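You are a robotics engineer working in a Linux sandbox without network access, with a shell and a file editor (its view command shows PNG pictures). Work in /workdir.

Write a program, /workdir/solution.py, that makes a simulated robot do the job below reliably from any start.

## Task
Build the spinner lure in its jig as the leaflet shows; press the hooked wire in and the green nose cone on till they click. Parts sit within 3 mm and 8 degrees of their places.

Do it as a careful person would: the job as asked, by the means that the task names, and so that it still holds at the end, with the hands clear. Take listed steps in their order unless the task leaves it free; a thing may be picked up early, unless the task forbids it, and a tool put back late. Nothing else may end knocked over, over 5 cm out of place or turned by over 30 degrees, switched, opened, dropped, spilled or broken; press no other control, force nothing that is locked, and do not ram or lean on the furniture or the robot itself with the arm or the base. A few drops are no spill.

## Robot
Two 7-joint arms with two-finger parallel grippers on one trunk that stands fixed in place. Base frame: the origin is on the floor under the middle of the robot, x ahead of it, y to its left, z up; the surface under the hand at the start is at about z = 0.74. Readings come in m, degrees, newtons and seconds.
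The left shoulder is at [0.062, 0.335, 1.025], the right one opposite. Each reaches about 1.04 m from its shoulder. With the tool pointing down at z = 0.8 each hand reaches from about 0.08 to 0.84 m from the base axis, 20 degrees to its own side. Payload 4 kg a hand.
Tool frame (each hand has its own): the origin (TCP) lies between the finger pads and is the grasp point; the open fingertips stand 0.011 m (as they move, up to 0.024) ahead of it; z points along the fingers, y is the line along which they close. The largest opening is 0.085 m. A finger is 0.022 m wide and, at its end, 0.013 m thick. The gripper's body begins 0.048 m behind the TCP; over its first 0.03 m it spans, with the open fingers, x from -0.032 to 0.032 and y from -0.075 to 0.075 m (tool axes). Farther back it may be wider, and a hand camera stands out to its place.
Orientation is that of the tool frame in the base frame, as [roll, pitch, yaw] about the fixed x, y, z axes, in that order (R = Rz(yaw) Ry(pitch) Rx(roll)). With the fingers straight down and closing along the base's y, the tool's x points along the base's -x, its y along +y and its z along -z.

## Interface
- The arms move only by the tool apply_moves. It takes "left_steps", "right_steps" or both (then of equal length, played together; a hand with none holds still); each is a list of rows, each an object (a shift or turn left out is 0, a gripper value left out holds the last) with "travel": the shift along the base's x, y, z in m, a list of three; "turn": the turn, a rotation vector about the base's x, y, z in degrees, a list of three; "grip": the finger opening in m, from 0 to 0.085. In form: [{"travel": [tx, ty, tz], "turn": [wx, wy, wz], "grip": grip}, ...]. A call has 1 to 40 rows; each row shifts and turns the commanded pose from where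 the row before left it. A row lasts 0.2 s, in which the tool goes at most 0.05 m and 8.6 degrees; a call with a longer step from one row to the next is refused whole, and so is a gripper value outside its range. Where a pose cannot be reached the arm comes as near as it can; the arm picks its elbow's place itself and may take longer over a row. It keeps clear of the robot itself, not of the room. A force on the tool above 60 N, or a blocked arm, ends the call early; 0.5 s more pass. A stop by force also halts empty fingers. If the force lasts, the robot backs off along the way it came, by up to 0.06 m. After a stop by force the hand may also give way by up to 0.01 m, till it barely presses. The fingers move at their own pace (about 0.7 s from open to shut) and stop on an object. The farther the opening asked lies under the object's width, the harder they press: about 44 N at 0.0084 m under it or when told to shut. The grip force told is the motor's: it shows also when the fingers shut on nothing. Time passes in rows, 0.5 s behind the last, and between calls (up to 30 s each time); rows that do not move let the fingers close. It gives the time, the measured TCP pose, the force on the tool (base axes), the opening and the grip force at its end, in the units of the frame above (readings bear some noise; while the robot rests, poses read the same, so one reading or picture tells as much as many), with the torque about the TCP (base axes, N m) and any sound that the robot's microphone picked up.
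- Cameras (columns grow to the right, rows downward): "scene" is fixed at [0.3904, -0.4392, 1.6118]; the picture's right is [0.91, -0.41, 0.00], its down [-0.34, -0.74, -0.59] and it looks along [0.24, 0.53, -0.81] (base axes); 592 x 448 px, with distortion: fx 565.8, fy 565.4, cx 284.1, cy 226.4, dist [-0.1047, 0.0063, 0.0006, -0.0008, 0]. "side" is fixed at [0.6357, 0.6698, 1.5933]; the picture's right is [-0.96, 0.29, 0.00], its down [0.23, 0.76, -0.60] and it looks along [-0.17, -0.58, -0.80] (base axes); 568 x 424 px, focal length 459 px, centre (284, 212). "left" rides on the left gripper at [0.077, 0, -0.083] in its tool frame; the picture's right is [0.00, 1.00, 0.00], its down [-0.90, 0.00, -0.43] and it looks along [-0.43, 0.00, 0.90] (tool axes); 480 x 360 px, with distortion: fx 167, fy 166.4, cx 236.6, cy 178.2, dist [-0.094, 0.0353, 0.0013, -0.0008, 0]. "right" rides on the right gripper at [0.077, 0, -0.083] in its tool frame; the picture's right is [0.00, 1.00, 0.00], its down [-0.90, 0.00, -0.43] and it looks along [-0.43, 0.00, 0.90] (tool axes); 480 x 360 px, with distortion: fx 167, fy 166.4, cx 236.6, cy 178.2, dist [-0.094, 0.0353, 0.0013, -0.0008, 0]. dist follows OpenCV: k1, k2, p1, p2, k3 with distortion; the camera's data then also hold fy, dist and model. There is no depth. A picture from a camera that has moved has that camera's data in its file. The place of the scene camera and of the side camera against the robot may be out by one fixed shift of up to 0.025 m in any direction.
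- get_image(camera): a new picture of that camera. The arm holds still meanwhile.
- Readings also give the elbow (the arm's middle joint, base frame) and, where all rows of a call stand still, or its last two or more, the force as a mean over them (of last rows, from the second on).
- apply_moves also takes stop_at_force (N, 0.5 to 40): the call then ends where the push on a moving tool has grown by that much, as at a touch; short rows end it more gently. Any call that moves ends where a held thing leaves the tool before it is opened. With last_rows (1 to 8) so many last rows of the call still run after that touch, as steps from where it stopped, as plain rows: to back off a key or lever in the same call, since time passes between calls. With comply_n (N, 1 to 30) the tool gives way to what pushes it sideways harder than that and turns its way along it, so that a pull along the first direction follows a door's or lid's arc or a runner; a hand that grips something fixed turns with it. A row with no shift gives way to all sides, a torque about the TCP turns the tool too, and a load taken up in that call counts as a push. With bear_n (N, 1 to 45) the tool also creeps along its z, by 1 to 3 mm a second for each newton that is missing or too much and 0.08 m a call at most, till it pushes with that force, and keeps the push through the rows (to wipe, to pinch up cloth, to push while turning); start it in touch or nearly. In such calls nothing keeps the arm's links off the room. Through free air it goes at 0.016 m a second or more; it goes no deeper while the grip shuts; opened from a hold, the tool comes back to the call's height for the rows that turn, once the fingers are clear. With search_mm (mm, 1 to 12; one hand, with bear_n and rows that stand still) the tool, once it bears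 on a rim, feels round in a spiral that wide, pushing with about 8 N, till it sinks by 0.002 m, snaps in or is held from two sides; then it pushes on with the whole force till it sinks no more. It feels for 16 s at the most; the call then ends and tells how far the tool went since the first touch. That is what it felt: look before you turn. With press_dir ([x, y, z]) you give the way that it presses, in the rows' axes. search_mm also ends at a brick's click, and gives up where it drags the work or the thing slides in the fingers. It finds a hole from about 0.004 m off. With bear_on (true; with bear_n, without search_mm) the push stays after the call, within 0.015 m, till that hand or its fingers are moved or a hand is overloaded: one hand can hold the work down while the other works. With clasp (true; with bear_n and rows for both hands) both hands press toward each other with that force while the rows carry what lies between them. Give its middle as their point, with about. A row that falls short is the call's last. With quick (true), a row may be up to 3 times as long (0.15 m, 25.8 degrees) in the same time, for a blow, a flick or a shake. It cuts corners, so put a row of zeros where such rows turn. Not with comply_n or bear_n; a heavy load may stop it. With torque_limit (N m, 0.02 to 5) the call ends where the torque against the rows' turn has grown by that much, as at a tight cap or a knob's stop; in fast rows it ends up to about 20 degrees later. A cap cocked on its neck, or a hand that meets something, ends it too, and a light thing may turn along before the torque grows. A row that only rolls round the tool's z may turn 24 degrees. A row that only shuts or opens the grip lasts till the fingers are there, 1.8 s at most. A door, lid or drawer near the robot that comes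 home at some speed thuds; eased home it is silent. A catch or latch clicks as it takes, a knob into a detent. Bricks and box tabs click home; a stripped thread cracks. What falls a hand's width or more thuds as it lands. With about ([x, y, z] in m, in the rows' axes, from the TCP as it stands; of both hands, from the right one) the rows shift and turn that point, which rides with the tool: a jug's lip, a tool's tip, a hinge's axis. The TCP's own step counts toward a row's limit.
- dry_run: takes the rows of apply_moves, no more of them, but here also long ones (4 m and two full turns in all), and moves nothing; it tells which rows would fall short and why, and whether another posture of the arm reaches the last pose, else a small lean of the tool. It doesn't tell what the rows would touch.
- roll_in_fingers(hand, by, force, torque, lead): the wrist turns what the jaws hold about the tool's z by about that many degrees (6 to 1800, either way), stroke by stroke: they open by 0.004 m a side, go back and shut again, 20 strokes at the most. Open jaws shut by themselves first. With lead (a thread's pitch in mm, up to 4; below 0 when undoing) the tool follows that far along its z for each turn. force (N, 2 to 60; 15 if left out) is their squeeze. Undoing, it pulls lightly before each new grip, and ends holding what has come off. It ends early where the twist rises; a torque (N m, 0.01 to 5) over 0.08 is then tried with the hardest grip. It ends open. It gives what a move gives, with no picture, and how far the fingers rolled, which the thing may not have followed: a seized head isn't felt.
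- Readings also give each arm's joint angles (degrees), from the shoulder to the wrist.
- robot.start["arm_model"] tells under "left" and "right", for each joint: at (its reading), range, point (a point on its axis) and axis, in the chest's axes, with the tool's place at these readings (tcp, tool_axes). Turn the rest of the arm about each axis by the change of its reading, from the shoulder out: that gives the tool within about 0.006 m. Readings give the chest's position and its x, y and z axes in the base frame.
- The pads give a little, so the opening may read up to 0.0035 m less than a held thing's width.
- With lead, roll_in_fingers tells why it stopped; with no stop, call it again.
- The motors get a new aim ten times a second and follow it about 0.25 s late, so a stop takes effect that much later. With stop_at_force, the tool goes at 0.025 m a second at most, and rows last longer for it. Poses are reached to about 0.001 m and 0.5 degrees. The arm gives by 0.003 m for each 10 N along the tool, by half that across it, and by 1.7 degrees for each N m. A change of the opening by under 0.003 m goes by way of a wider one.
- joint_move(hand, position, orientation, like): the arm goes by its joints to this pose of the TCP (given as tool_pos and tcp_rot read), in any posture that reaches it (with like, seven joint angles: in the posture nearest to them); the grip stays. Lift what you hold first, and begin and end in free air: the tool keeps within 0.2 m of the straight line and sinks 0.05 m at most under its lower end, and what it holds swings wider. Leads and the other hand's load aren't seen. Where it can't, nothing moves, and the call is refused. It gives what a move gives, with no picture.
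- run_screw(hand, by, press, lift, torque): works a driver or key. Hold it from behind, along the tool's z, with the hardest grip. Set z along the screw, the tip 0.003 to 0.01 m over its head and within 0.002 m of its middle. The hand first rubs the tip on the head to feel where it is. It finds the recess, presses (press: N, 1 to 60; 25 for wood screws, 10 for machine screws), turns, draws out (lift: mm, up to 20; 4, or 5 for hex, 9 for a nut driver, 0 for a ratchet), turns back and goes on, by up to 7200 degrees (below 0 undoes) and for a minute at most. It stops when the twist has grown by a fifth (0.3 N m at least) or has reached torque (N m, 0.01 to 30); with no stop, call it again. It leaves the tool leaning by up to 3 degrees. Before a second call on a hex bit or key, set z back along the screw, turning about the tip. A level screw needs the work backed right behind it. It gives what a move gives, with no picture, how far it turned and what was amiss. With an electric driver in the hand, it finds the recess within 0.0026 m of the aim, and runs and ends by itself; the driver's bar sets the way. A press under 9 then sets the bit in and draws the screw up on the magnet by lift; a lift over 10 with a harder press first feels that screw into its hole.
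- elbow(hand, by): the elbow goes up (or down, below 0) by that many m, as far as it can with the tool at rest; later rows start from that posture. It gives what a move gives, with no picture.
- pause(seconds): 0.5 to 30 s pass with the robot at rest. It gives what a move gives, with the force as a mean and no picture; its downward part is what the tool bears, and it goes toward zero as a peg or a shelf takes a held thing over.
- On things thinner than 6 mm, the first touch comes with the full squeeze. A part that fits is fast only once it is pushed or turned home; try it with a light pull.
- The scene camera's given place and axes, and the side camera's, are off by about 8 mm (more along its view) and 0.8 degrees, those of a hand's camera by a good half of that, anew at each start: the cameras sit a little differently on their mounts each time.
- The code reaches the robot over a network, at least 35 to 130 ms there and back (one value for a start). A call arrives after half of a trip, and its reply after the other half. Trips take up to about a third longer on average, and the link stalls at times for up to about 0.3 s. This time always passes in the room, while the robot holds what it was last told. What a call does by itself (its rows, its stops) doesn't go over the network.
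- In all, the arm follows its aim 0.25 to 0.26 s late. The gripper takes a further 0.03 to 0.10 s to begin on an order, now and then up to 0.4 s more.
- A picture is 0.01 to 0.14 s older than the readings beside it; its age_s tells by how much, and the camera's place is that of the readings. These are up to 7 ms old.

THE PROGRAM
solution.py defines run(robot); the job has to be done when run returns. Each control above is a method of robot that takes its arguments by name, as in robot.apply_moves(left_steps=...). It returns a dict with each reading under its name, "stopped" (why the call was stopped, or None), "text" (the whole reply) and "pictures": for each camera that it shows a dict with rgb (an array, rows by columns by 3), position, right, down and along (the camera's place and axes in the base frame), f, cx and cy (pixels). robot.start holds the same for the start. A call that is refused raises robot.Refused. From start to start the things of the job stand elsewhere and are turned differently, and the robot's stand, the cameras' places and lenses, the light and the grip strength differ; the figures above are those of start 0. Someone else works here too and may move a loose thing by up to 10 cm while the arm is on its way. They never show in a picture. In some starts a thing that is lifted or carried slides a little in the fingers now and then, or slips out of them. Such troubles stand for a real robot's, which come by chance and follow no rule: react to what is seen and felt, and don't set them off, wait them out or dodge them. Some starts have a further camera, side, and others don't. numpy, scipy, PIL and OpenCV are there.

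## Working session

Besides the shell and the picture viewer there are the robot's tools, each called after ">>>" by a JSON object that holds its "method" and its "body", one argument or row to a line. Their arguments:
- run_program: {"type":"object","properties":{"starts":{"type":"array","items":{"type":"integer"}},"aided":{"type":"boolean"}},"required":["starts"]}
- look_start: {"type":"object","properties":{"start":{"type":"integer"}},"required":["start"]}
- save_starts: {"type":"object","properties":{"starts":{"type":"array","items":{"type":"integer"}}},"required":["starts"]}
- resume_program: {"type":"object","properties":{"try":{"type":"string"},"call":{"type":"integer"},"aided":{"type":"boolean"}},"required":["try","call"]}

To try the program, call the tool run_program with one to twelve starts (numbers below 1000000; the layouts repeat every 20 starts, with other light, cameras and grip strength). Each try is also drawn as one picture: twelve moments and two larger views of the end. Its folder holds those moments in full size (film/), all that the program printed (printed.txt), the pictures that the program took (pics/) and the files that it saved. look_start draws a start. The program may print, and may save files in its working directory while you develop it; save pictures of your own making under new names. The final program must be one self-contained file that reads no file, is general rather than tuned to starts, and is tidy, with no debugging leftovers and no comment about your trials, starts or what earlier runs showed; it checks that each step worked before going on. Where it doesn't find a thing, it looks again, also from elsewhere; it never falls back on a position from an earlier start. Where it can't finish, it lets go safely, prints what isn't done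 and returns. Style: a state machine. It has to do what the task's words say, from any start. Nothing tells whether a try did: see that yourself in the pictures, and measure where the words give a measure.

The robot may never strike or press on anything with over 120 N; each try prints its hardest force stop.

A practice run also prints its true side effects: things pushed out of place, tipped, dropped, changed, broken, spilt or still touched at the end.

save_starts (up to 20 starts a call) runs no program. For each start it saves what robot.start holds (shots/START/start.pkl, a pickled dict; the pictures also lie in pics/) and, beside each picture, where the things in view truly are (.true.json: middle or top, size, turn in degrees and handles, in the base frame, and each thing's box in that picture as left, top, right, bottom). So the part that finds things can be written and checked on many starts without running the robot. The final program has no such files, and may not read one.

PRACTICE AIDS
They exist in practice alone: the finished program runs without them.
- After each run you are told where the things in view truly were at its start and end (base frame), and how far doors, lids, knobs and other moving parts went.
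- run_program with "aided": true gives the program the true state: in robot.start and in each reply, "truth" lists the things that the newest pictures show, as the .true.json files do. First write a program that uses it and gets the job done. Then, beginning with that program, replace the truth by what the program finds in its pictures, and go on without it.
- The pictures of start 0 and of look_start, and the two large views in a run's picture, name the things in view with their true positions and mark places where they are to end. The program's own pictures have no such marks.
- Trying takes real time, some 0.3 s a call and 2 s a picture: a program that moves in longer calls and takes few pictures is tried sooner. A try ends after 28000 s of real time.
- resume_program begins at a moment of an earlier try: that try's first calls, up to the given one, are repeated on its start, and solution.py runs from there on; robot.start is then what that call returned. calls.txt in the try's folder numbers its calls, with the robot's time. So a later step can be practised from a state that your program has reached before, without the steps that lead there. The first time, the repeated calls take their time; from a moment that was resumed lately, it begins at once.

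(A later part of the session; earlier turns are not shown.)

```bash
cd /workdir/dev; cat l_things.py
```

```text
# ------------------------------------------------------------ the lure's things
# Each can be found in pictures, fitted near a guess (lying or held), and grasped.


class Wire:
    name, balls = "hooked wire", WIRE_BALLS

    def find(self, views, ground):
        return next((pose for pose, score in find_wire(views, ground) if score > 0.22), None)

    def inspect(self, arm, guess, ground):
        """Close pictures of the thing where it lies."""
        points = guess.out([[0.005, 0, 0.02], [0, 0, WIRE_TIP], [BEND, 0, WIRE_FOOT], [2 * BEND, 0, 0]])
        crosswise = [heading_of(guess.z) + side + off for off in (0, -25, 25, -45, 45) for side in (90, -90)]
        return (arm.look_at(points, (0.17, 0.2), crosswise, (-38, -26), (15, 28))
                + arm.look_at(points, (0.16, 0.2), ALL_ROUND, (5, 15)))

    def fit(self, views, guess, ground):
        """The pose where it lies near a guess, and how plain that is in the pictures: from 1 up it is sure."""
        first = fit_wire(views, guess, 0.003, (4, 2, 8), ground=ground)
        second = fit_wire(views, first[0], 0.003, (2, 2, 8), ground=ground)
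        pose, score = max(first, second, key=lambda result: result[1])
        return pose, score / 0.28

    def fit_held(self, views, guess, tool=None):
        """The pose near a close guess. The pads of a tool that holds the wire keep it in their plane."""
        if tool is None:
            pose, score = fit_wire(views, guess, 0.003, (2, 2, 4))
        else:
            pads, endwise = np.abs(tool.y @ guess.R), abs(tool.z @ guess.z) > 0.7
            pose, score = fit_wire(views, guess, 0.003 - 0.0022 * pads, (*(0.6 + 4 * pads[:2]), 15 if endwise else 0.1),
                                   endwise, guess.into(tool.out(0.012 * UP))[2])
        return pose if score > 0.1 else None

    def gripped(self, held, gap):
        """The pose in the tool frame that the fingers bring the thing to as they shut to a gap."""
        return Pose(held.p * [1, 0, 1], swing(held.z, held.z * [1, 0, 1]) @ held.R)

    def unrest(self, axes):
        """The cost of laying the thing down with these axes."""
        return np.arcsin(np.abs(axes[2])) @ [2, 0, 7]

    def grasps(self, room, pose, others, heights=(0.005, 0, 0.022, -0.022, 0.03, 0.04, 0.05, 0.06)):
        """Grasps from above on the collar or the shaft, which leave its tip free."""
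        hook = balls_at(pose, WIRE_BALLS[WIRE_BALLS[:, 0] > 0.004] - [0, 0, 0, 0.002])
        return [grasp for along in heights for way in (1, -1)
                for grasp in pinch(room, np.vstack([others, hook]), pose.out([0, 0, along]), frame(-UP, way * pose.z),
                                   2 * (COLLAR_RADIUS if abs(along) < 0.015 else WIRE_RADIUS), pad_spots(0.008),
                                   25 * abs(along))]

    def carrying_grasps(self, room, pose, others):
        return self.grasps(room, pose, others) + self.grasps(room, pose, others, (0.07, 0.08, 0.09, 0.1))


class Part:
    """A part that is threaded on: rings (height, radius) of its shape and its grip height in mm, and its colour."""

    reversible, keyed, bored_through, slipperiness = False, False, True, 8

    def __init__(self, name, rings, grip, tint=None, hues=None):
        self.name, self.tint, self.hues = name, tint, hues
        heights, self.radii = np.array(rings).T * MM
        self.half = heights[-1] / 2
        self.levels, self.grip = heights - self.half, grip * MM - self.half
        self.width = 2 * self.radii.max()
        self.reach = np.hypot(self.levels, self.radii).max()
        self.balls = np.array([[*level(a)[:2] * (r - 0.004), np.clip(z, 0.003 - self.half, self.half - 0.003), 0.004]
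                               for z in np.linspace(-self.half, self.half, 5) for a in range(0, 360, 36)
                               for r in [np.interp(z * 0.85, self.levels, self.radii)]])

    def tinted(self, rgb):
        """Above 0 where the picture has this part's colour."""
        return rgb @ np.array(self.tint, np.float32)

    def coloured(self, rgb):
        smooth = blur(rgb, 0.6)
        hue = (cv2.cvtColor(smooth, cv2.COLOR_RGB2HSV)[..., 0] + 60) % 360 - 60
        return (self.tinted(smooth) > 1.5) & (hue > self.hues[0]) & (hue < self.hues[1])

    def patches(self, rgb):
        mask = cv2.morphologyEx(self.coloured(rgb).astype(np.uint8), cv2.MORPH_CLOSE, np.ones((3, 3)))
        return ndimage.label(ndimage.binary_fill_holes(mask))[0]

    def extent(self, slopes):
        """How far the part reaches along directions whose parts along its bore are given."""
        slopes = np.asarray(slopes)[..., None]
        return (self.levels * slopes + self.radii * np.sqrt(np.clip(1 - slopes ** 2, 0, 1))).max(-1)

    def find(self, views, ground):
        rivals = [part for part in PARTS if part.tint == self.tint == YELLOWISH and part is not self]
        return next((pose for pose, share in find_round(views, self, ground)
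                     if share > 0.5 and all(fit_round(views, rival, pose, 0.01)[1] < share for rival in rivals)), None)

    def inspect(self, arm, guess, ground):
        views = arm.look_at(guess.p, (0.14, 0.16, 0.19), ALL_ROUND, (-40, -28), (12, 25))
        views += arm.look_at(guess.p, (0.14, 0.16, 0.19), ALL_ROUND, (0, 12), (32, 20, 5))
        pose, plain = self.fit(views, guess, ground) if views else (guess, 0)
        if plain > 0.7 and angle(pose.z, UP) > 12:
            ways = (0, 180) if abs(pose.z[2]) < 0.4 else (180 * (pose.z[2] < 0),)
            headings = [heading_of(pose.z) + way + off for off in (0, -30, 30, -60, 60) for way in ways]
            views += arm.look_at(pose.p, (0.14, 0.17), headings, (-42, -28), (12, 25))
        return views

    def fit(self, views, guess, ground):
        pose, share = fit_round(views, self, guess, 0.004)
        return self.resting(pose, ground), share / 0.6

    def resting(self, pose, ground):
        """The pose, set right onto the table or the board where it about stands or lies on one."""
        if not self.reversible and 0 < pose.z[2] < 0.28:
            return Pose(pose.p, swing(pose.z, pose.z * [1, 1, 0]) @ pose.R)
        foot = pose.p[2] - self.half
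        error = foot - ground.under(foot)
        return pose.moved(-error * UP) if abs(error) < 0.003 and abs(pose.z[2]) > 0.999 else pose

    def fit_held(self, views, guess, tool=None):
        def unlikely(axes):
            """Between the pads of a tool, a part rolls about the line along which they close."""
            lean = angle(axes, guess.z) / 10
            if tool is None or len(views) < 2:
                return 12 * lean ** 2
            return 0.8 * np.log1p(lean ** 2) + ((axes - guess.z) @ tool.y / 0.13) ** 2

        pose, share = fit_round(views, self, guess, np.array([0.003, 0.003, 0.001 * len(views)]), unlikely)
        return pose if share > 0.5 else None

    def fit_seated(self, views, seat):
        return self.fit_held(views, seat)

    def gripped(self, held, gap):
        flip = turn(EX, 180 * (self.reversible and held.z[2] > 0))
        return Pose(held.p - held.out([0, 0, self.grip]) * EY, held.R @ flip)

    def unrest(self, axes):
        lean = angle(axes[:, 2] * (np.sign(axes[2, 2]) if self.reversible else 1), UP)
        return 6 * min(lean / np.degrees(np.arctan2(self.radii[0], self.half)), 1.6) ** 2

    def holds(self, pose):
        """Headings in the part's frame from which the fingers may come, with the width and a cost for each."""
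        return [(heading_of(pose.R[2]) + heading, self.width, 0) for heading in range(0, 360, 15)]

    def grasps(self, room, pose, others, tilts=((38, 0), (50, 1), (62, 2))):
        """Grasps from which the part can be threaded: the fingers lean against its bore and end above its foot."""
        grasps = []
        for end in [pose, pose @ Pose([0, 0, 0], turn(EX, 180))][:1 + self.reversible]:
            for (heading, width, cost), (tilt, more) in itertools.product(self.holds(end), tilts):
                axes = end.R @ leaning(heading, tilt)
                if axes[2, 2] < -0.4 and abs(axes[2, 1]) < 0.4:
                    deepest = min((self.grip + self.half - 0.0012) / bearing(0, tilt).sum(), 0.008)
                    grasps += pinch(room, others, end.out([0, 0, self.grip]), axes, width, pad_spots(deepest, True),
                                    cost + more + 6 * abs(axes[2, 1]))
        return grasps

    def rough_grasps(self, room, pose, others):
        """Grasps that do to carry the part to a better place."""
        grasps, balls = [], balls_at(pose, self.balls)
        for heading in range(0, 360, 10):
            closing = level(heading + 90)
            spread, slope = (balls[:, :3] - pose.p) @ closing, abs(closing @ pose.z)
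            low, high = (spread - balls[:, 3]).min(), (spread + balls[:, 3]).max()
            for tilt in (0, 10, -10, 17, -17, 30, -30, 45, -45, 55, 63):
                grasps += pinch(room, others, pose.p + (low + high) / 2 * closing, leaning(heading, tilt), high - low,
                                ANY_SPOTS, 1 + self.slipperiness * min(slope, 1.3 - slope))
        for grasp in grasps:
            grasp.narrowest = min(grasp.width, self.width, 2 * self.half)
        return grasps

    def carrying_grasps(self, room, pose, others):
        """Grasps from which the part can be stood up, and rough ones."""
        tilts = [(tilt, 0) for tilt in (0, 20, 45, 62, 70, 76, 82, 90, 110)]
        return self.grasps(room, pose, others, tilts) + self.rough_grasps(room, pose, others)


class Bead(Part):
    reversible, slipperiness = True, 2

    def __init__(self, name, diameter, height, tint, hues):
        rings = [(z + height / 2, np.sqrt(diameter ** 2 / 4 - z * z)) for z in np.linspace(-height / 2, height / 2, 11)]
        super().__init__(name, rings, height / 2, tint, hues)


class Cone(Part):
    keyed, bored_through = True, False

    def __init__(self):
        super().__init__("nose cone", [(0, 7.2), (11, 7.3), (15, 6.3), (18, 4.9), (21, 3.0)], 7, GREENISH, (80, 170))
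        self.balls = np.vstack([self.balls, [0, 0, self.half + 0.003, 0.003]])

    def fit(self, views, guess, ground):
        pose, plain = super().fit(views, guess, ground)
        return fit_eye(views, pose, self.half), plain

    def fit_held(self, views, guess, tool=None):
        pose = super().fit_held(views, guess, tool)
        seen = pose and fit_eye(views, pose, self.half)
        return Pose(pose.p, frame(pose.z, pose.x + seen.x)) if pose and angle(pose.x, seen.x) < 6 else seen


class Propeller(Part):
    reversible, keyed = True, True

    def __init__(self):
        super().__init__("propeller", [(0, HUB_RADIUS / MM), (2 * HUB_HALF / MM, HUB_RADIUS / MM)], HUB_HALF / MM)
        self.balls = np.vstack([self.balls, np.column_stack([BLADE_POINTS, np.full(len(BLADE_POINTS), 0.001)])])

    def find(self, views, ground):
        return next((pose for pose, score in find_propeller(views, ground) if score > 0.25), None)

    def fit(self, views, guess, ground):
        starts = [guess @ Pose([0, 0, 0], turn(EX, roll)) for roll in (0, -25, 25, -55, 55, 90)]
        pose, score = max((fit_propeller(views, start) for start in starts), key=lambda result: result[1])
        if score < 0.33:
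            found = find_propeller(views, ground.round(guess.p, 0.045))
            pose, score = max([(pose, score), *found], key=lambda result: result[1])
        if angle(pose.z, UP) < 11:
            pose = Pose(pose.p, swing(pose.z, UP) @ pose.R)
        return self.resting(pose, ground), score / 0.33

    def fit_held(self, views, guess, tool=None):
        pose, score = fit_propeller(views, guess, np.array([0.002, 0.001, 0.0007]), 3, 3)
        bore = guess.z if min(angle(pose.z, guess.z), angle(pose.z, -guess.z)) < 18 else pose.z
        above = [view for view in views if angle(view.camera.p - pose.p, bore) < 35 and view.sees(pose.p[None], 0)[0]]
        blades = fit_propeller(above, pose, 0.0007, 2, 2)[0].x if 0 < len(above) < len(views) else pose.x
        return Pose(pose.p, frame(bore, blades)) if score > 0.2 else None

    def fit_seated(self, views, seat):
        """On the wire it may have spun to any heading."""
        pose, _ = max((fit_propeller(views, seat @ Pose([0, 0, 0], turn(UP, heading)), 0.001, 3, 1)
                       for heading in range(-90, 90, 15)), key=lambda result: result[1])
        return self.fit_held(views, Pose(seat.p, frame(seat.z, pose.x)))

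    def gripped(self, held, gap):
        if gap > HUB_RADIUS:
            return super().gripped(held, gap) if abs(held.p[0]) < 0.013 else held
        side = -np.sign(held.p @ held.x)
        middle, face = held.out([side * BLADE_MIDDLE, 0, 0]), held.R @ turn(EX, side * BLADE_PITCH) @ UP
        return Pose(middle * [1, 0, 1], swing(face, np.sign(face[1]) * EY)) @ Pose(held.p - middle, held.R)

    def holds(self, pose):
        return [(0, self.width, 0), (180, self.width, 0), (90, 2 * BLADE_TIP, 5), (270, 2 * BLADE_TIP, 5)]

    def rough_grasps(self, room, pose, others):
        """Grasps across a blade, the steeper the better. The fingers may turn it till it lies flat between them."""
        grasps = []
        for side, way, out, lean in itertools.product((-1, 1), (0, 180), (0, 0.007), (0, -14, 14)):
            chord = pose.R @ turn(EX, side * BLADE_PITCH) @ EY
            axes = leaning(heading_of(pose.x) + way, 0) @ turn(EX, lean)
            point = pose.out([side * (BLADE_MIDDLE + out), 0, 0]) + 0.002 * chord[2] * chord
            flat = abs(chord @ axes[:, 1])
            grasps += pinch(room, others, point, axes, 0.001 + (0.016 - 0.004 * abs(chord[2])) * flat,
                            pad_spots(0.0045), 2 * flat + 80 * out + abs(lean) / 14)
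        for grasp in grasps:
            grasp.narrowest = 0.0008
        return grasps

    def guiding_grasps(self, pose):
        """Loose grasps that bring a blade of the threaded propeller to where this pose has it."""
        grasps, gap = [], 0.015
        for inward in heading_of(pose.x) + np.array([0, 180]):
            tips = pose.p - 0.026 * level(inward) - 0.007 * UP
            for way, tilt, cost in ((0, 15, 0), (180, -15, 0), (0, 28, 1)):
                axes = leaning(inward + way, tilt)
                grasps.append(Grasp(Pose(tips - tip_reach(gap) * axes[:, 2], axes), 0.052, gap, cost))
        return grasps


REDDISH, YELLOWISH, GREENISH = (0.8, -1.25, 0), (0.2, 0.27, -1), (-0.85, 1, -0.4)
WIRE, PROPELLER, CONE = Wire(), Propeller(), Cone()
PARTS = [
    Part("orange skirt", [(0, 13.2), (3, 13.2), (10, 11.8), (18, 9.6), (26, 7.2)], 7, REDDISH, (12, 31)),
    Part("brass body", [(0, 7.6), (4, 8.9), (9, 9.4), (15, 9.1), (22, 7.9), (28, 6.0)], 11, YELLOWISH, (29, 65)),
    Bead("red bead", 18, 15, REDDISH, (-25, 12)),
    PROPELLER,
    Bead("yellow bead", 16, 13, YELLOWISH, (33, 65)),
    CONE,
]
```

```bash
cd /workdir/dev; sed -n 1,360p m_job.py
```

```text
# -------------------------------------------------------------------- the job

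TABLE_Z = 0.74
WIRE_IN_JIG = Pose([0, BEND, 0.024], frame(UP, -EY))
HOVER, OPEN_FOR_WIRE = 0.015, 0.04
MOST_SETBACKS = 24


def seat_of(part):
    """A part's place on the finished lure, in the wire's frame."""
    below = PARTS[:PARTS.index(part)]
    return Pose([0, 0, COLLAR_HALF + 0.001 + 2 * sum(other.half for other in below) + part.half])


def about(heading, spread=25):
    return [heading, heading - spread, heading + spread]


class Builder:
    """The job as a state machine: each state is a method that returns the next, or None at the end."""

    def __init__(self, robot):
        self.room = Room(TABLE_Z)
        self.arms = self.left, self.right = Arm(robot, "left", self.room), Arm(robot, "right", self.room)
        self.left.other, self.right.other = self.right, self.left
        self.todo, self.places = [WIRE, *PARTS], {}
        self.tried, self.laid, self.doubts, self.setbacks = [], [], [], 0
        self.board = self.jig = self.leaflets = self.wire = self.ground = self.blades = None
        self.views = {}

    @property
    def thing(self):
        return self.todo[0]

    @property
    def clicked(self):
        """Whether a click has been heard since the work on the next thing began."""
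        return any("snap" in arm.sounds for arm in self.arms)

    def run(self):
        state = self.find_workplace
        while state is not None:
            try:
                state = state()
            except Exception as trouble:
                print(f"Setback: {trouble}.")
                state = None if state in (self.give_up, self.finish) else self.again(self.recover)

    def again(self, state):
        """A state that repeats some work, as long as there have not been too many such."""
        self.setbacks += 1
        return state if self.setbacks <= MOST_SETBACKS else self.give_up

    # -- states that find things

    def find_workplace(self):
        """Look over the table from high up for the leaflets, the jig and the parts board."""
        self.room.put("low things", Pose([0.7, 0, TABLE_Z]), [1.1, 2.4, 0.14])
        self.room.put("tall things", Pose([0.9, 0, TABLE_Z]), [0.6, 2.4, 0.56])
        self.views = {arm: [arm.look()] for arm in self.arms}
        for x, y, z in ((0.45, 0.3, 1.12), (0.38, 0.2, 1.05), (0.42, 0.45, 1.15)):
            for arm, side in zip(self.arms, (1, -1)):
                arm.go(Pose([x, side * y, z], leaning(-90 * side, 25)))
                self.views[arm].append(arm.look())
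            views = self.views[self.left] + self.views[self.right]
            self.note_leaflets(find_leaflets(views, TABLE_Z))
            jig = find_jig(views, TABLE_Z)
            self.board = jig and find_board(views, jig, TABLE_Z)
            if self.board and self.leaflets:
                break
        else:
            raise Trouble("the board, the jig or the leaflet is not to be seen")
        del self.room.boxes["low things"]
        self.room.put("parts", Pose([0.55, 0, TABLE_Z]), [0.8, 2.4, 0.08])
        self.room.put("tall things", Pose([jig.p[0] + 0.52, jig.p[1] - 0.85, TABLE_Z]), [0.6, 1.0, 0.56])
        self.note_jig(jig)
        return self.calibrate_hands

    def calibrate_hands(self):
        """Find from the board's edges how each hand's camera sits."""
        middle = self.board.p
        self.park(self.left)
        for offset, heading, slants in ((-0.13, 135, (0, 12)), (-0.1, 85, (32, 22)), (-0.15, 45, (8, 0))):
            self.views[self.right] += self.right.look_at(
                middle + offset * EY, (0.23, 0.27), about(heading, 15), slants, (10,))
        self.park(self.right)
        scan = self.scan()
        self.views[self.left] += scan
        for arm in (self.right, self.left):
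            board, misfit = calibrate(arm, self.views[arm], self.board)
            if misfit > 0.6:
                raise Trouble(f"the {arm.side} camera does not show the board's edges plainly")
        views = self.views[self.left] + self.views[self.right]
        self.note_leaflets([fit_leaflet(views, leaflet) for leaflet in self.leaflets])
        self.refit_jig(views)
        self.note_board(board, scan)
        return self.locate

    def locate(self):
        """Look closely at the next thing where it was last seen."""
        if self.thing not in self.places:
            return self.search
        guess, board = self.places[self.thing], self.board
        views = self.thing.inspect(self.left, guess, self.ground)
        if len(views) < 2:
            self.park(self.left)
            views += self.thing.inspect(self.right, guess, self.ground)
            self.park(self.right)
        if not views:
            return self.search
        if min(board_sides(views, board), default=1) < 0.3:
            self.survey()
            if norm(self.board.p - board.p) > 0.008:
                return self.again(self.locate)
        pose, plain = self.thing.fit(views, guess, self.ground)
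        if plain < (0.7 if self.doubts_at(guess) else 1):
            self.doubts.append(guess.p)
            return self.search
        self.places[self.thing] = pose
        if self.near_wire(0.008):
            return self.again(self.check)
        return self.pick if plain >= 1 or self.laid else self.set_aside

    def search(self):
        """Look for the next thing round its last place, then all over the table."""
        thing, last = self.thing, self.places.pop(self.thing, None)
        if last is not None and self.doubts_at(last) < 2:
            self.note_places([view for heading in (-90, -20, 50) for view in self.left.look_at(
                [*last.p[:2], TABLE_Z], (0.24, 0.28, 0.33), about(heading), (15, 5, 25), (15,))], [thing])
        if thing not in self.places:
            views = self.survey()
            if thing not in self.places or self.doubts_at(self.places[thing]) > 1:
                self.note_places(views + self.scan_wider(), [thing])
        if thing not in self.places:
            self.setbacks += 6
            raise Trouble(f"the {thing.name} is not to be seen")
        return self.again(self.locate)

    # -- states that take things

    def pick(self):
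        """Take the next thing with the left hand, in a way that serves for fitting it."""
        thing, pose = self.thing, self.places[self.thing]
        if thing is CONE and angle(pose.z, UP) > 15 and len(self.laid) < 3:
            return self.set_aside
        plan = self.handing_plan if thing is WIRE else self.threading_plan
        room = Room(TABLE_Z) if self.near_wire(0.008) else self.room
        grasp = reachable(self.left, self.fresh(thing.grasps(room, pose, self.neighbours())),
                          5.5 + 1.5 * len(self.tried), lambda grasp: plan(self.held_by(grasp), grasp.q)[0])
        if grasp is None:
            return self.set_aside
        self.take(self.left, grasp)
        return self.hand_over if thing is WIRE else self.thread

    def set_aside(self):
        """Carry a thing that lies awkwardly to a free place on the board, and stand it up there."""
        grasps = self.fresh(self.thing.carrying_grasps(self.room, self.places[self.thing], self.neighbours()))
        for grasp in grasps:
            grasp.cost += layings(self.thing, self.held_by(grasp), grasp.narrowest)[0][0]
        for limit, arm in itertools.product((14, 40), self.arms):
            self.park(arm.other)
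            grasp = reachable(arm, grasps, limit)
            if grasp is not None:
                self.take(arm, grasp)
                self.lay_down(arm)
                self.park(self.right)
                return self.again(self.locate)
        self.setbacks += 6
        raise Trouble(f"the fingers have no way to the {self.thing.name}")

    def hand_over(self):
        """The right hand takes the wire by its tip, along its shaft."""
        left, right = self.arms
        _, offer, left_q, hold, right_q = self.handing_plan(left.held, left.q)
        if offer is None:
            raise Trouble("the hands cannot meet")
        left.go(left.tool_for(offer), left_q)
        right.grip(OPEN_FOR_WIRE)
        right.go((offer @ hold).moved(0.05 * offer.z), right_q)
        views = [left.look(), right.look()]
        right.shift(0.03 * frame(offer.z, UP)[:, 0])
        wire = self.refit_load(left, views + [right.look()])
        goal = wire @ hold
        right.settle(goal.moved(0.04 * wire.z))
        try:
            if not right.creep(right.aim.moved(-0.04 * wire.z), 0.004):
                raise Trouble("the right hand met something on its way to the wire")
            right.settle(goal)
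            right.take(WIRE, wire, 2 * WIRE_RADIUS, 2 * WIRE_RADIUS)
        except Trouble:
            right.release(OPEN_FOR_WIRE)
            right.shift(0.05 * wire.z)
            raise
        left.release(left.gap + 0.024)
        left.shift(-0.06 * left.pose.z)
        self.park(left, 0.0)
        return self.insert

    # -- states that build

    def insert(self):
        """Stand the wire in the jig's slot and press it in till it clicks."""
        right, depth = self.right, -WIRE_FOOT - WIRE_IN_JIG.p[2]
        for attempt in range(4):
            hover = (self.jig @ WIRE_IN_JIG).moved((depth + HOVER) * UP)
            if attempt == 0:
                right.go(right.tool_for(hover.moved(0.012 * UP)))
            right.settle(right.tool_for(hover))
            views = self.watch_slot(hover)
            self.refit_load(right, [right.look(), *views])
            if not self.refit_jig(views):
                continue
            seated = self.jig @ WIRE_IN_JIG
            right.settle(right.tool_for(seated.moved((depth + 0.003) * UP)))
            if not right.shift(-0.012 * UP, 0.001, stop_at_force=4):
                right.shift((seated.p[2] + 0.004 - right.load.p[2]) * UP, 0.002, stop_at_force=7)
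            right.check_hold()
            if right.load.p[2] < seated.p[2] + 0.008 and self.press(right, 16):
                right.release(0.02)
                right.shift(0.06 * UP)
                self.note_wire(seated)
                return self.next_thing
            right.shift((hover.p[2] - right.load.p[2]) * UP, 0.005)
        raise Trouble("the wire does not click into the jig")

    def check_wire(self):
        """See whether the wire, which has left the hand over the jig, stands in the slot."""
        views = self.watch_slot(self.wire)
        self.refit_jig(views)
        seated = self.jig @ WIRE_IN_JIG
        wire, score = fit_wire(views, seated, 0.003, (3, 3, 3), hook=False)
        if score < 0.2:
            self.forget_wire()
            return self.search
        self.note_wire(seated if self.clicked else wire)
        return self.next_thing if self.clicked else self.tamp

    def thread(self):
        """Bring the part over the wire's tip, and feel it onto the wire."""
        part, left = self.thing, self.left
        _, turned, q = self.threading_plan(left.held, left.q)
        if turned is None:
            raise Trouble(f"the {part.name} cannot be brought over the wire")

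        def over_tip(height):
            return left.tool_for(self.wire @ Pose((WIRE_TIP + height + part.half) * UP, turned))

        left.carry(over_tip(2 * HOVER), q)
        for attempt in range(3):
            left.settle(over_tip(HOVER))
            left.check_hold()
            views = self.watch(heading_of(left.pose.z) + 180) + [left.look()]
            if not self.refit_wire(views, seat_of(part).p[2] - part.half):
                self.park(self.right)
                return self.again(self.thread)
            if angle(self.refit_load(left, views, attempt > 0).z, UP) > 15:
                left.rise()
                return self.again(self.thread)
            left.settle(over_tip(0.0025), 0.3 * MM)
            left.feel_down()
            left.check_hold()
            *aside, height = self.wire.into(left.load.p)
            if self.clicked or (norm(aside) < 0.0035 and height - part.half < WIRE_TIP - 0.0035):
                return self.press_cone if part is CONE else self.slide_down
            left.shift((over_tip(HOVER).p[2] - left.pose.p[2]) * UP, 0.005)
        raise Trouble(f"the {part.name} does not go onto the wire")

    def slide_down(self):
        """Lower the threaded part along the wire, and let it go."""
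        left, seat = self.left, self.wire @ seat_of(self.thing)
        if left.load.p[2] > seat.p[2] + 0.005:
            left.creep(left.aim.moved((seat.p[2] + 0.0015 - left.load.p[2]) * UP), 0.004, (4, 5, 7))
        self.let_go_at_wire()
        return self.check

    def press_cone(self):
        """Turn the cone's eye into line with the slot, and press the cone onto the wire's tip till it clicks."""
        left = self.left
        cone = fit_eye([left.look()], left.load.moved((self.wire.p - left.load.p) * [0.5, 0.5, 0]), CONE.half)
        if abs(self.skew(cone)) > 5.5:
            left.line(Pose(cone.p, turn(UP, -self.skew(cone))) @ left.aim.moved(-cone.p))
        self.press(left, 18)
        self.let_go_at_wire()
        return self.check

    def tamp(self):
        """Press with the right hand's shut fingers on the top of the wire or the cone, which has yet to click."""
        right, height = self.right, WIRE_TIP if self.thing is WIRE else seat_of(CONE).p[2] + CONE.half + 0.006
        over = self.wire.out(height * UP) + (tip_reach(0) + 0.04) * UP
        self.park(self.left)
        right.grip(0)
        if right.go_cheapest([(0, Pose(over, leaning(heading, 0))) for heading in ALL_ROUND], 0.008) is None:
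            raise Trouble(f"the right hand does not get over the {self.thing.name}")
        right.settle(right.aim.moved(-0.025 * UP))
        right.shift(-0.014 * UP, 0.001, stop_at_force=4)
        self.press(right, 25)
        right.shift(0.05 * UP)
        self.park(right)
        if self.thing is WIRE:
            return self.again(self.check_wire)
        return self.check if self.clicked else self.again(self.pick)

    def check(self):
        """See that the part sits in its place on the wire."""
        part = self.thing
        pose = self.seated(part, [self.right.look(), self.left.look()])
        if pose is None:
            self.park(self.left, 0.0)
            views = self.watch(90) + [self.left.look()]
            self.refit_wire(views, seat_of(part).p[2] + part.half)
            pose = self.seated(part, views)
        if pose is None:
            self.park(self.right)
            return self.locate
        self.places[part] = pose
        self.note_wire(self.wire)
        if part is CONE and not self.clicked:
            return self.check_eye
        return self.check_blades if part.keyed else self.next_thing

    def check_eye(self):
        """See whether the cone, which is on the wire and has yet to click, has its eye along the slot."""
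        self.places[CONE] = self.seen_from_above(CONE, (0, 10), (32, 20, 5))
        return self.again(self.tamp if abs(self.skew(self.places[CONE])) < 5.5 else self.pick)

    def check_blades(self):
        """See that the propeller, which spins freely on the wire, lies along the slot."""
        self.blades = self.seen_from_above(PROPELLER, (14, 24), (22, 10))
        in_line = abs(self.skew(self.blades)) < 4 + min(self.setbacks / 4, 2.5)
        return self.next_thing if in_line else self.again(self.straighten)

    def straighten(self):
        """Close the fingers loosely round one of the propeller's blades, which turns it toward the slot's line."""
        left, skew = self.left, self.skew(self.blades)
        heading = heading_of(self.blades.x) - np.clip(skew + 1.5 * np.sign(skew), -30, 30)
        wanted = Pose((self.wire @ seat_of(PROPELLER)).p, turn(UP, heading))
        grasp = reachable(left, PROPELLER.guiding_grasps(wanted), 12)
        if grasp is None:
            raise Trouble("the fingers have no way to the propeller's blades")
        self.approach(left, grasp)
        if left.creep(grasp.pose, 0.005):
            left.settle(grasp.pose)
            left.grip(grasp.width)
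            left.grip(grasp.opening)
        left.line(grasp.above, 0.015)
        return self.check_blades

    def next_thing(self):
        print(f"The {self.thing.name} is in place.")
        self.places.pop(self.todo.pop(0), None)
        self.tried, self.laid, self.setbacks = [], [], 0
        self.left.sounds = self.right.sounds = ""
        self.doubts.clear()
        self.left.rise()
        self.park(self.right)
        return self.locate if self.todo else self.finish

    # -- states that recover and end

    def recover(self):
```

```bash
cd /workdir/dev; sed -n 361,700p m_job.py
```

```text
        """Lay down what the hands hold, and take up the job again."""
        right = self.right
        if right.thing is WIRE and not right.has_hold() and norm((right.load.p - self.jig.p)[:2]) < 0.025:
            self.note_wire(self.jig @ WIRE_IN_JIG)
        self.free_hands()
        if self.ground is None:
            return self.find_workplace
        for arm in self.arms:
            self.park(arm)
        if not self.todo:
            return self.finish
        if self.thing is WIRE and self.wire:
            return self.check_wire
        return self.check if self.near_wire(0.03) else self.locate

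    def give_up(self):
        print("Not done: " + ", ".join(f"fitting the {thing.name}" for thing in self.todo) + ".")
        self.free_hands()

    def finish(self):
        print("The lure is built.")
        self.park(self.left)

    # -- what is known of the room

    def note_board(self, board, views):
        self.board, self.ground = board, Ground(board, self.jig, TABLE_Z, self.doubts)
        self.room.put("board", board.moved(-BOARD_SIZE[2] / 2 * UP), BOARD_SIZE + 0.001)
        self.room.put("holder", find_holder(views, board), HOLDER_SIZE + 0.002)
        self.note_places(views, self.todo)

    def note_leaflets(self, leaflets):
        self.leaflets = leaflets
        body = Pose(LEAFLET_LEAN @ (LEAFLET_SIZE * [0.5, 0, 0.5]), LEAFLET_LEAN)
        self.room.put_screens([leaflet @ body for leaflet in leaflets], LEAFLET_SIZE + 0.012)

    def note_jig(self, jig):
        self.jig = jig
        self.room.put("plate", jig.moved((PLATE_SIZE[2] / 2 - JIG_HEIGHT) * UP), PLATE_SIZE - 0.001)
        self.room.put("block", jig.moved(-JIG_HEIGHT / 2 * UP), [0.03, 0.06, JIG_HEIGHT])

    def note_wire(self, wire):
        self.wire = wire
        self.note_jig(wire @ WIRE_IN_JIG.inv())
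        cone = 0.017 * (self.thing is CONE and self.near_wire(0.008))
        self.room.put("hook", wire @ Pose([0.008, 0, 0.005]), [0.044, 0.028, 0.06])
        self.room.put("shaft", wire.moved((0.075 + cone / 2) * UP), [0.02, 0.02, 0.08 + cone])
        if PROPELLER not in self.todo[1:]:
            self.room.put("blades", wire @ seat_of(PROPELLER), [0.06, 0.028, 0.022])

    def forget_wire(self):
        self.wire = None
        del self.room.boxes["hook"], self.room.boxes["shaft"]

    def note_places(self, views, things):
        for thing in things:
            pose = thing.find(views, self.ground) if views else None
            if pose is not None:
                self.places[thing] = pose

    def neighbours(self):
        """Balls that cover the other loose things."""
        return np.vstack([np.zeros((0, 4))] + [balls_at(pose, thing.balls) for thing, pose in self.places.items()
                                               if thing is not self.thing])

    def seen_jig(self, views):
        """The jig's pose in new pictures, or None."""
        if not views:
            return None
        jig, seen = fit_jig(views, self.jig, 0.005)
        return jig if seen > 0.8 else find_jig(views, TABLE_Z)

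    def refit_jig(self, views):
        """Measure the jig's place anew. Tells whether it was about where it had been."""
        before, jig = self.jig, self.seen_jig(views)
        if jig is None:
            raise Trouble("the jig is not to be seen")
        self.note_jig(jig)
        return norm(jig.p - before.p) < 0.012

    def refit_wire(self, views, bare):
        """Measure the place of the standing wire, which is bare above a height. Tells whether it has about stayed."""
        before, jig = self.wire, self.seen_jig(views)
        wire, seen = fit_shaft(views, jig @ WIRE_IN_JIG if jig else before, bare + 0.002)
        if jig is None and seen < 0.5:
            raise Trouble("the wire in the jig is not to be seen")
        self.note_wire(wire)
        return norm(wire.p - before.p) < 0.012

    def refit_load(self, arm, views, may_have_rolled=True):
        """Measure anew how a hand holds its thing, where the pictures show it, and give the thing's pose."""
        arm.check_hold()
        arm.hold(arm.thing.fit_held(views, arm.load, arm.pose if may_have_rolled else None) or arm.load)
        return arm.load

    def seated(self, part, views):
        """The part's pose if the pictures show it in its place on the wire, else None."""
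        seat = self.wire @ seat_of(part)
        pose = part.fit_seated(views, seat)
        return pose if pose and norm((pose.p - seat.p) * [1, 1, 0.5]) < 0.004 else None

    def near_wire(self, within):
        """Whether the next part was last seen on the standing wire, or near it."""
        pose = self.places.get(self.thing)
        return bool(self.wire and pose and pose.p[2] > self.wire.p[2] and norm((pose.p - self.wire.p)[:2]) < within)

    def doubts_at(self, pose):
        """How often a close look has failed to show the next thing at a place."""
        return sum(norm((pose.p - doubt)[:2]) < 0.008 for doubt in self.doubts)

    def skew(self, pose):
        """By how many degrees a part on the wire is turned out of line with the slot."""
        return (heading_of(pose.x) - heading_of(self.wire.x) + 90) % 180 - 90

    # -- looking

    def scan(self):
        """Pictures of the board and of the table round it."""
        stops = ((0.13, -90, 17), (0, -90, 17), (-0.15, -90, 17), (-0.08, -25, 25), (0.08, 10, 0))
        views = [view for offset, heading, slant in stops for view in self.left.look_at(
            self.board.p + offset * EY, (0.26, 0.3), about(heading, 12), (slant, slant / 2), (15,))]
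        return views or [self.left.look()]

    def survey(self):
        """Find the board and the loose things anew, and give the pictures."""
        views = self.scan()
        self.note_board(fit_board(views, find_board(views, self.jig, TABLE_Z) or self.board), views)
        return views

    def scan_wider(self):
        """Pictures of the table round the jig and far from the board, by both hands."""
        views = []
        for arm, middle, shifts in ((self.left, self.board.p, itertools.product((-0.17, 0.2), (-0.12, 0.15))),
                                    (self.left, self.jig.p, ((0.12, 0.05), (-0.12, 0.05))),
                                    (self.right, self.jig.p, ((0.13, -0.03), (0, -0.15), (-0.13, -0.06)))):
            self.park(arm.other)
            for shift in shifts:
                views += arm.look_at([*(middle[:2] + shift), TABLE_Z], (0.26, 0.3), ALL_ROUND, (10, 25), (15,))
        self.park(self.right)
        return views

    def watch_slot(self, wire):
        """Up to two pictures by the left hand of the jig and of a wire that is upright in or over its slot."""
        points = np.vstack([wire.out([[BEND, 0, -0.05], [0, 0, 0.04]]), self.jig.p])
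        return [view for side in (1, -1) for view in self.left.look_at(
            points, (0.16, 0.19), heading_of(wire.x) + side * np.array([40, 52, 28, 64]), (55, 45, 35))]

    def watch(self, heading):
        """Up to two pictures of the wire's tip by the right hand, from either side of a heading."""
        points = self.wire.out([[0, 0, WIRE_TIP], [0, 0, WIRE_TIP + 0.045], [0, 0, -0.04]])
        views = []
        for turns in ([38, 26, 50, 14, 0, -20, -40, -60, 70], [-76, -64, -52, -40, 64, 52, 40]):
            views += self.right.look_at(points, (0.17, 0.2), heading + np.array(turns), (60, 50, 40), (12, 22))
            heading = heading_of(views[0].camera.z) if views else heading + 38
        return views

    def seen_from_above(self, part, slants, rises):
        """The pose of a part on the wire, measured from over it."""
        wanted = (self.wire @ seat_of(part)).p, (0.16, 0.19), ALL_ROUND, slants, rises
        self.left.rise()
        views = self.left.look_at(*wanted) + [self.right.look()]
        if len(views) < 2:
            self.park(self.left)
            views += self.right.look_at(*wanted)
            self.park(self.right)
        pose = self.seated(part, views)
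        if pose is None:
            raise Trouble(f"the {part.name} is not to be seen on the wire")
        return pose

    # -- plans

    def fresh(self, grasps):
        """The grasps, with a higher cost for those like one that was tried."""
        for grasp, tried in itertools.product(grasps, self.tried):
            grasp.cost += 2 * (norm(grasp.pose.p - tried.p) < 0.012 and norm(turn_between(grasp.pose.R, tried.R)) < 25)
        return grasps

    def held_by(self, grasp):
        """How the hand would hold the next thing."""
        return self.thing.gripped(grasp.pose.inv() @ self.places[self.thing], grasp.narrowest)

    def handing_plan(self, held, near):
        """How to hand over a wire that is held like this: cost, wire pose, left posture, right hold and posture."""
        best = (np.inf, None, None, None, None)
        for heading, slant in itertools.product(about(-90), (45, 35, 55)):
            offer = Pose(self.jig.p + [0, 0.09, 0.085], frame(bearing(heading, slant), UP) @ frame(UP, -held.R[2]).T)
            left, right = self.left.imagined(self.left.q, 0.012), self.right.imagined(self.right.q, OPEN_FOR_WIRE)
            left.q, cost = left.posture(offer @ held.inv(), near=near)
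            if left.q is None or cost > best[0]:
                continue
            right.other = left
            for way in (1, -1):
                hold = Pose([0, 0, WIRE_TIP - 0.008], frame(-UP, way * EX))
                q, more = right.posture((offer @ hold).moved(0.05 * offer.z), 0.005)
                near = None if q is None else right.kin.refined(q, offer @ hold)
                if near is not None and right.clearance(near, reaching=True) > -0.008 and cost + more < best[0]:
                    best = (cost + more, offer, left.q, hold, q)
        return best

    def threading_plan(self, held, near):
        """How to thread a part that is held like this: cost, the part's axes on the wire, and the posture."""
        part, best = self.thing, (np.inf, None, None)
        lean = heading_of(self.wire.x) + heading_of(held.R[2])
        for yaw in (0, 180) if part.keyed else [heading - lean for heading in about(-90)]:
            turned = turn(UP, yaw)
            tool = self.wire @ Pose([0, 0, WIRE_TIP + 2 * HOVER + part.half], turned) @ held.inv()
            q, cost = self.left.posture(tool, 0.004, near, part.width)
            cost += (angle(level(lean + yaw), -EY) / 40) ** 2
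            if cost < best[0]:
                best = (cost, turned, q)
        return best

    # -- moves

    def park(self, arm, beyond=0.25):
        """Take a hand out of the other's way, to its own side of the workplace."""
        side, y = (1, self.board.p[1]) if arm is self.left else (-1, self.jig.p[1])
        for x, z in ((0.38, 1.0), (0.33, 1.08), (0.45, 1.12)):
            pose = Pose([x, y + side * beyond, z], leaning(-70 * side, 20))
            if norm(arm.pose.p - pose.p) < 0.01:
                return
            q, _ = arm.posture(pose, 0.02, arm.q)
            if q is not None:
                return arm.go(pose, q)

    def approach(self, arm, grasp):
        """Bring the opened hand over a grasp."""
        self.tried.append(grasp.pose)
        arm.grip(grasp.opening)
        arm.go(grasp.above, grasp.q)

    def take(self, arm, grasp):
        """Come down on the next thing, shut the fingers on it and lift it."""
        thing, pose = self.thing, self.places[self.thing]
        self.approach(arm, grasp)
        seen = thing.fit_held([arm.look()], pose)
        if (seen is None or norm((seen.p - pose.p) * [1, 1, 0.4]) > 0.005) and not self.doubts_at(pose):
            self.doubts.append(pose.p)
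            raise Trouble(f"the {thing.name} no longer lies where it was seen")
        if arm.creep(grasp.pose.moved(0.008 * UP), 0.005):
            arm.settle(grasp.pose.moved(0.008 * UP))
            if not arm.creep(arm.aim.moved(-0.008 * UP), 0.002) or arm.force[2] > 1.8:
                arm.shift(0.0007 * UP)
        if norm(arm.pose.p - grasp.pose.p) > 0.003:
            raise Trouble(f"the fingers met something over the {thing.name}")
        arm.take(thing, pose, grasp.narrowest, grasp.width)
        arm.shift(0.06 * UP)
        arm.check_hold()

    def press(self, arm, most):
        """Press down in small steps till there is a click, and take the push off again. Tells whether there was."""
        for _ in range(24):
            if self.clicked or arm.force[2] > most:
                break
            arm.shift(-0.001 * UP)
        arm.shift((arm.pose.p[2] - arm.aim.p[2]) * UP)
        return self.clicked

    def let_go_at_wire(self):
        """Open the left hand and draw it back from the wire."""
        arm = self.left
        back = -level(heading_of(arm.pose.z))
        self.places[arm.thing] = arm.load
        arm.release(arm.gap + 0.016)
        arm.shift(0.03 * back + 0.012 * UP, 0.01)
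        arm.shift(0.035 * back + 0.03 * UP)

    def free_hands(self):
        for arm in self.arms:
            if arm.thing is not None:
                self.places[arm.thing] = arm.load
            if arm.thing is not None and not arm.has_hold():
                arm.release(arm.width + 0.012)
            arm.rise()
        for arm in self.arms:
            if arm.thing is not None:
                self.lay_down(arm)

    def free_spots(self, others):
        """Spots on the board and on the table beside the jig, each with a cost. What has not served costs more."""
        obstacles = np.vstack([others[:, :3], self.room.boxes["holder"][0].p])
        on_board = self.board.out(level_grid((-0.06, -0.11), (0.061, 0.071), 0, 0.03).reshape(-1, 3))
        on_table = level_grid(self.jig.p[:2] - [0, 0.15], self.jig.p[:2] + 0.16, TABLE_Z, 0.03).reshape(-1, 3)
        on_table = on_table[np.min(self.room.distances(on_table, ["parts"])[1:], 0) > 0.05]
        found = []
        for spots, cost in ((on_board, 0), (on_table, 10 * norm(on_table - self.board.p) + 1.5)):
            costs = cost + 100 * np.maximum(0.07 - norm(spots[:, None] - obstacles).min(1), 0)
            for laid in self.laid:
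                costs += 3 * (norm(spots - laid) < 0.035) + 3 * (np.abs(spots[:, 2] - laid[2]) < MM)
            found += [(costs[i], spots[i]) for i in np.argsort(costs, kind="stable")[:18:3]]
        return found

    def lay_down(self, arm):
        """Put the held thing on a free spot, as near as may be to how it should lie."""
        thing, others, lift = arm.thing, self.neighbours(), 0.045 * UP
        self.park(arm.other)

        def gets_down(q, pose):
            q = arm.kin.refined(q, pose.moved(-lift))
            return q is not None and arm.imagined(q, arm.gap).clearance(q, reaching=True) > 0.002

        for _ in range(3):
            options, spots = [], {}
            for (cost, tool), (more, spot), heading in itertools.product(layings(thing, arm.held, arm.gap)[:3],
                                                                         self.free_spots(others), ALL_ROUND):
                low = Pose(spot, turn(UP, heading)) @ tool
                if hand_room(low, [arm.gap + LET_GO], others) > 0.003:
                    options.append((3 * cost + more, low.moved(lift)))
                    spots[options[-1][1]] = spot
            above = arm.go_cheapest(options, 0.002, gets_down)
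            if above is None:
                raise Trouble(f"there is no way to lay the {thing.name} down")
            self.laid.append(spots[above])
            if arm.creep(above.moved(0.008 * UP - lift), 0.005):
                arm.creep(arm.aim.moved(-0.0085 * UP), 0.001, (2.5, 3))
                break
            arm.rise()
        self.places[thing] = arm.load
        arm.release(arm.gap + LET_GO)
        arm.shift(-0.015 * arm.pose.z, 0.005)
        arm.rise()


def run(robot):
    Builder(robot).run()
```

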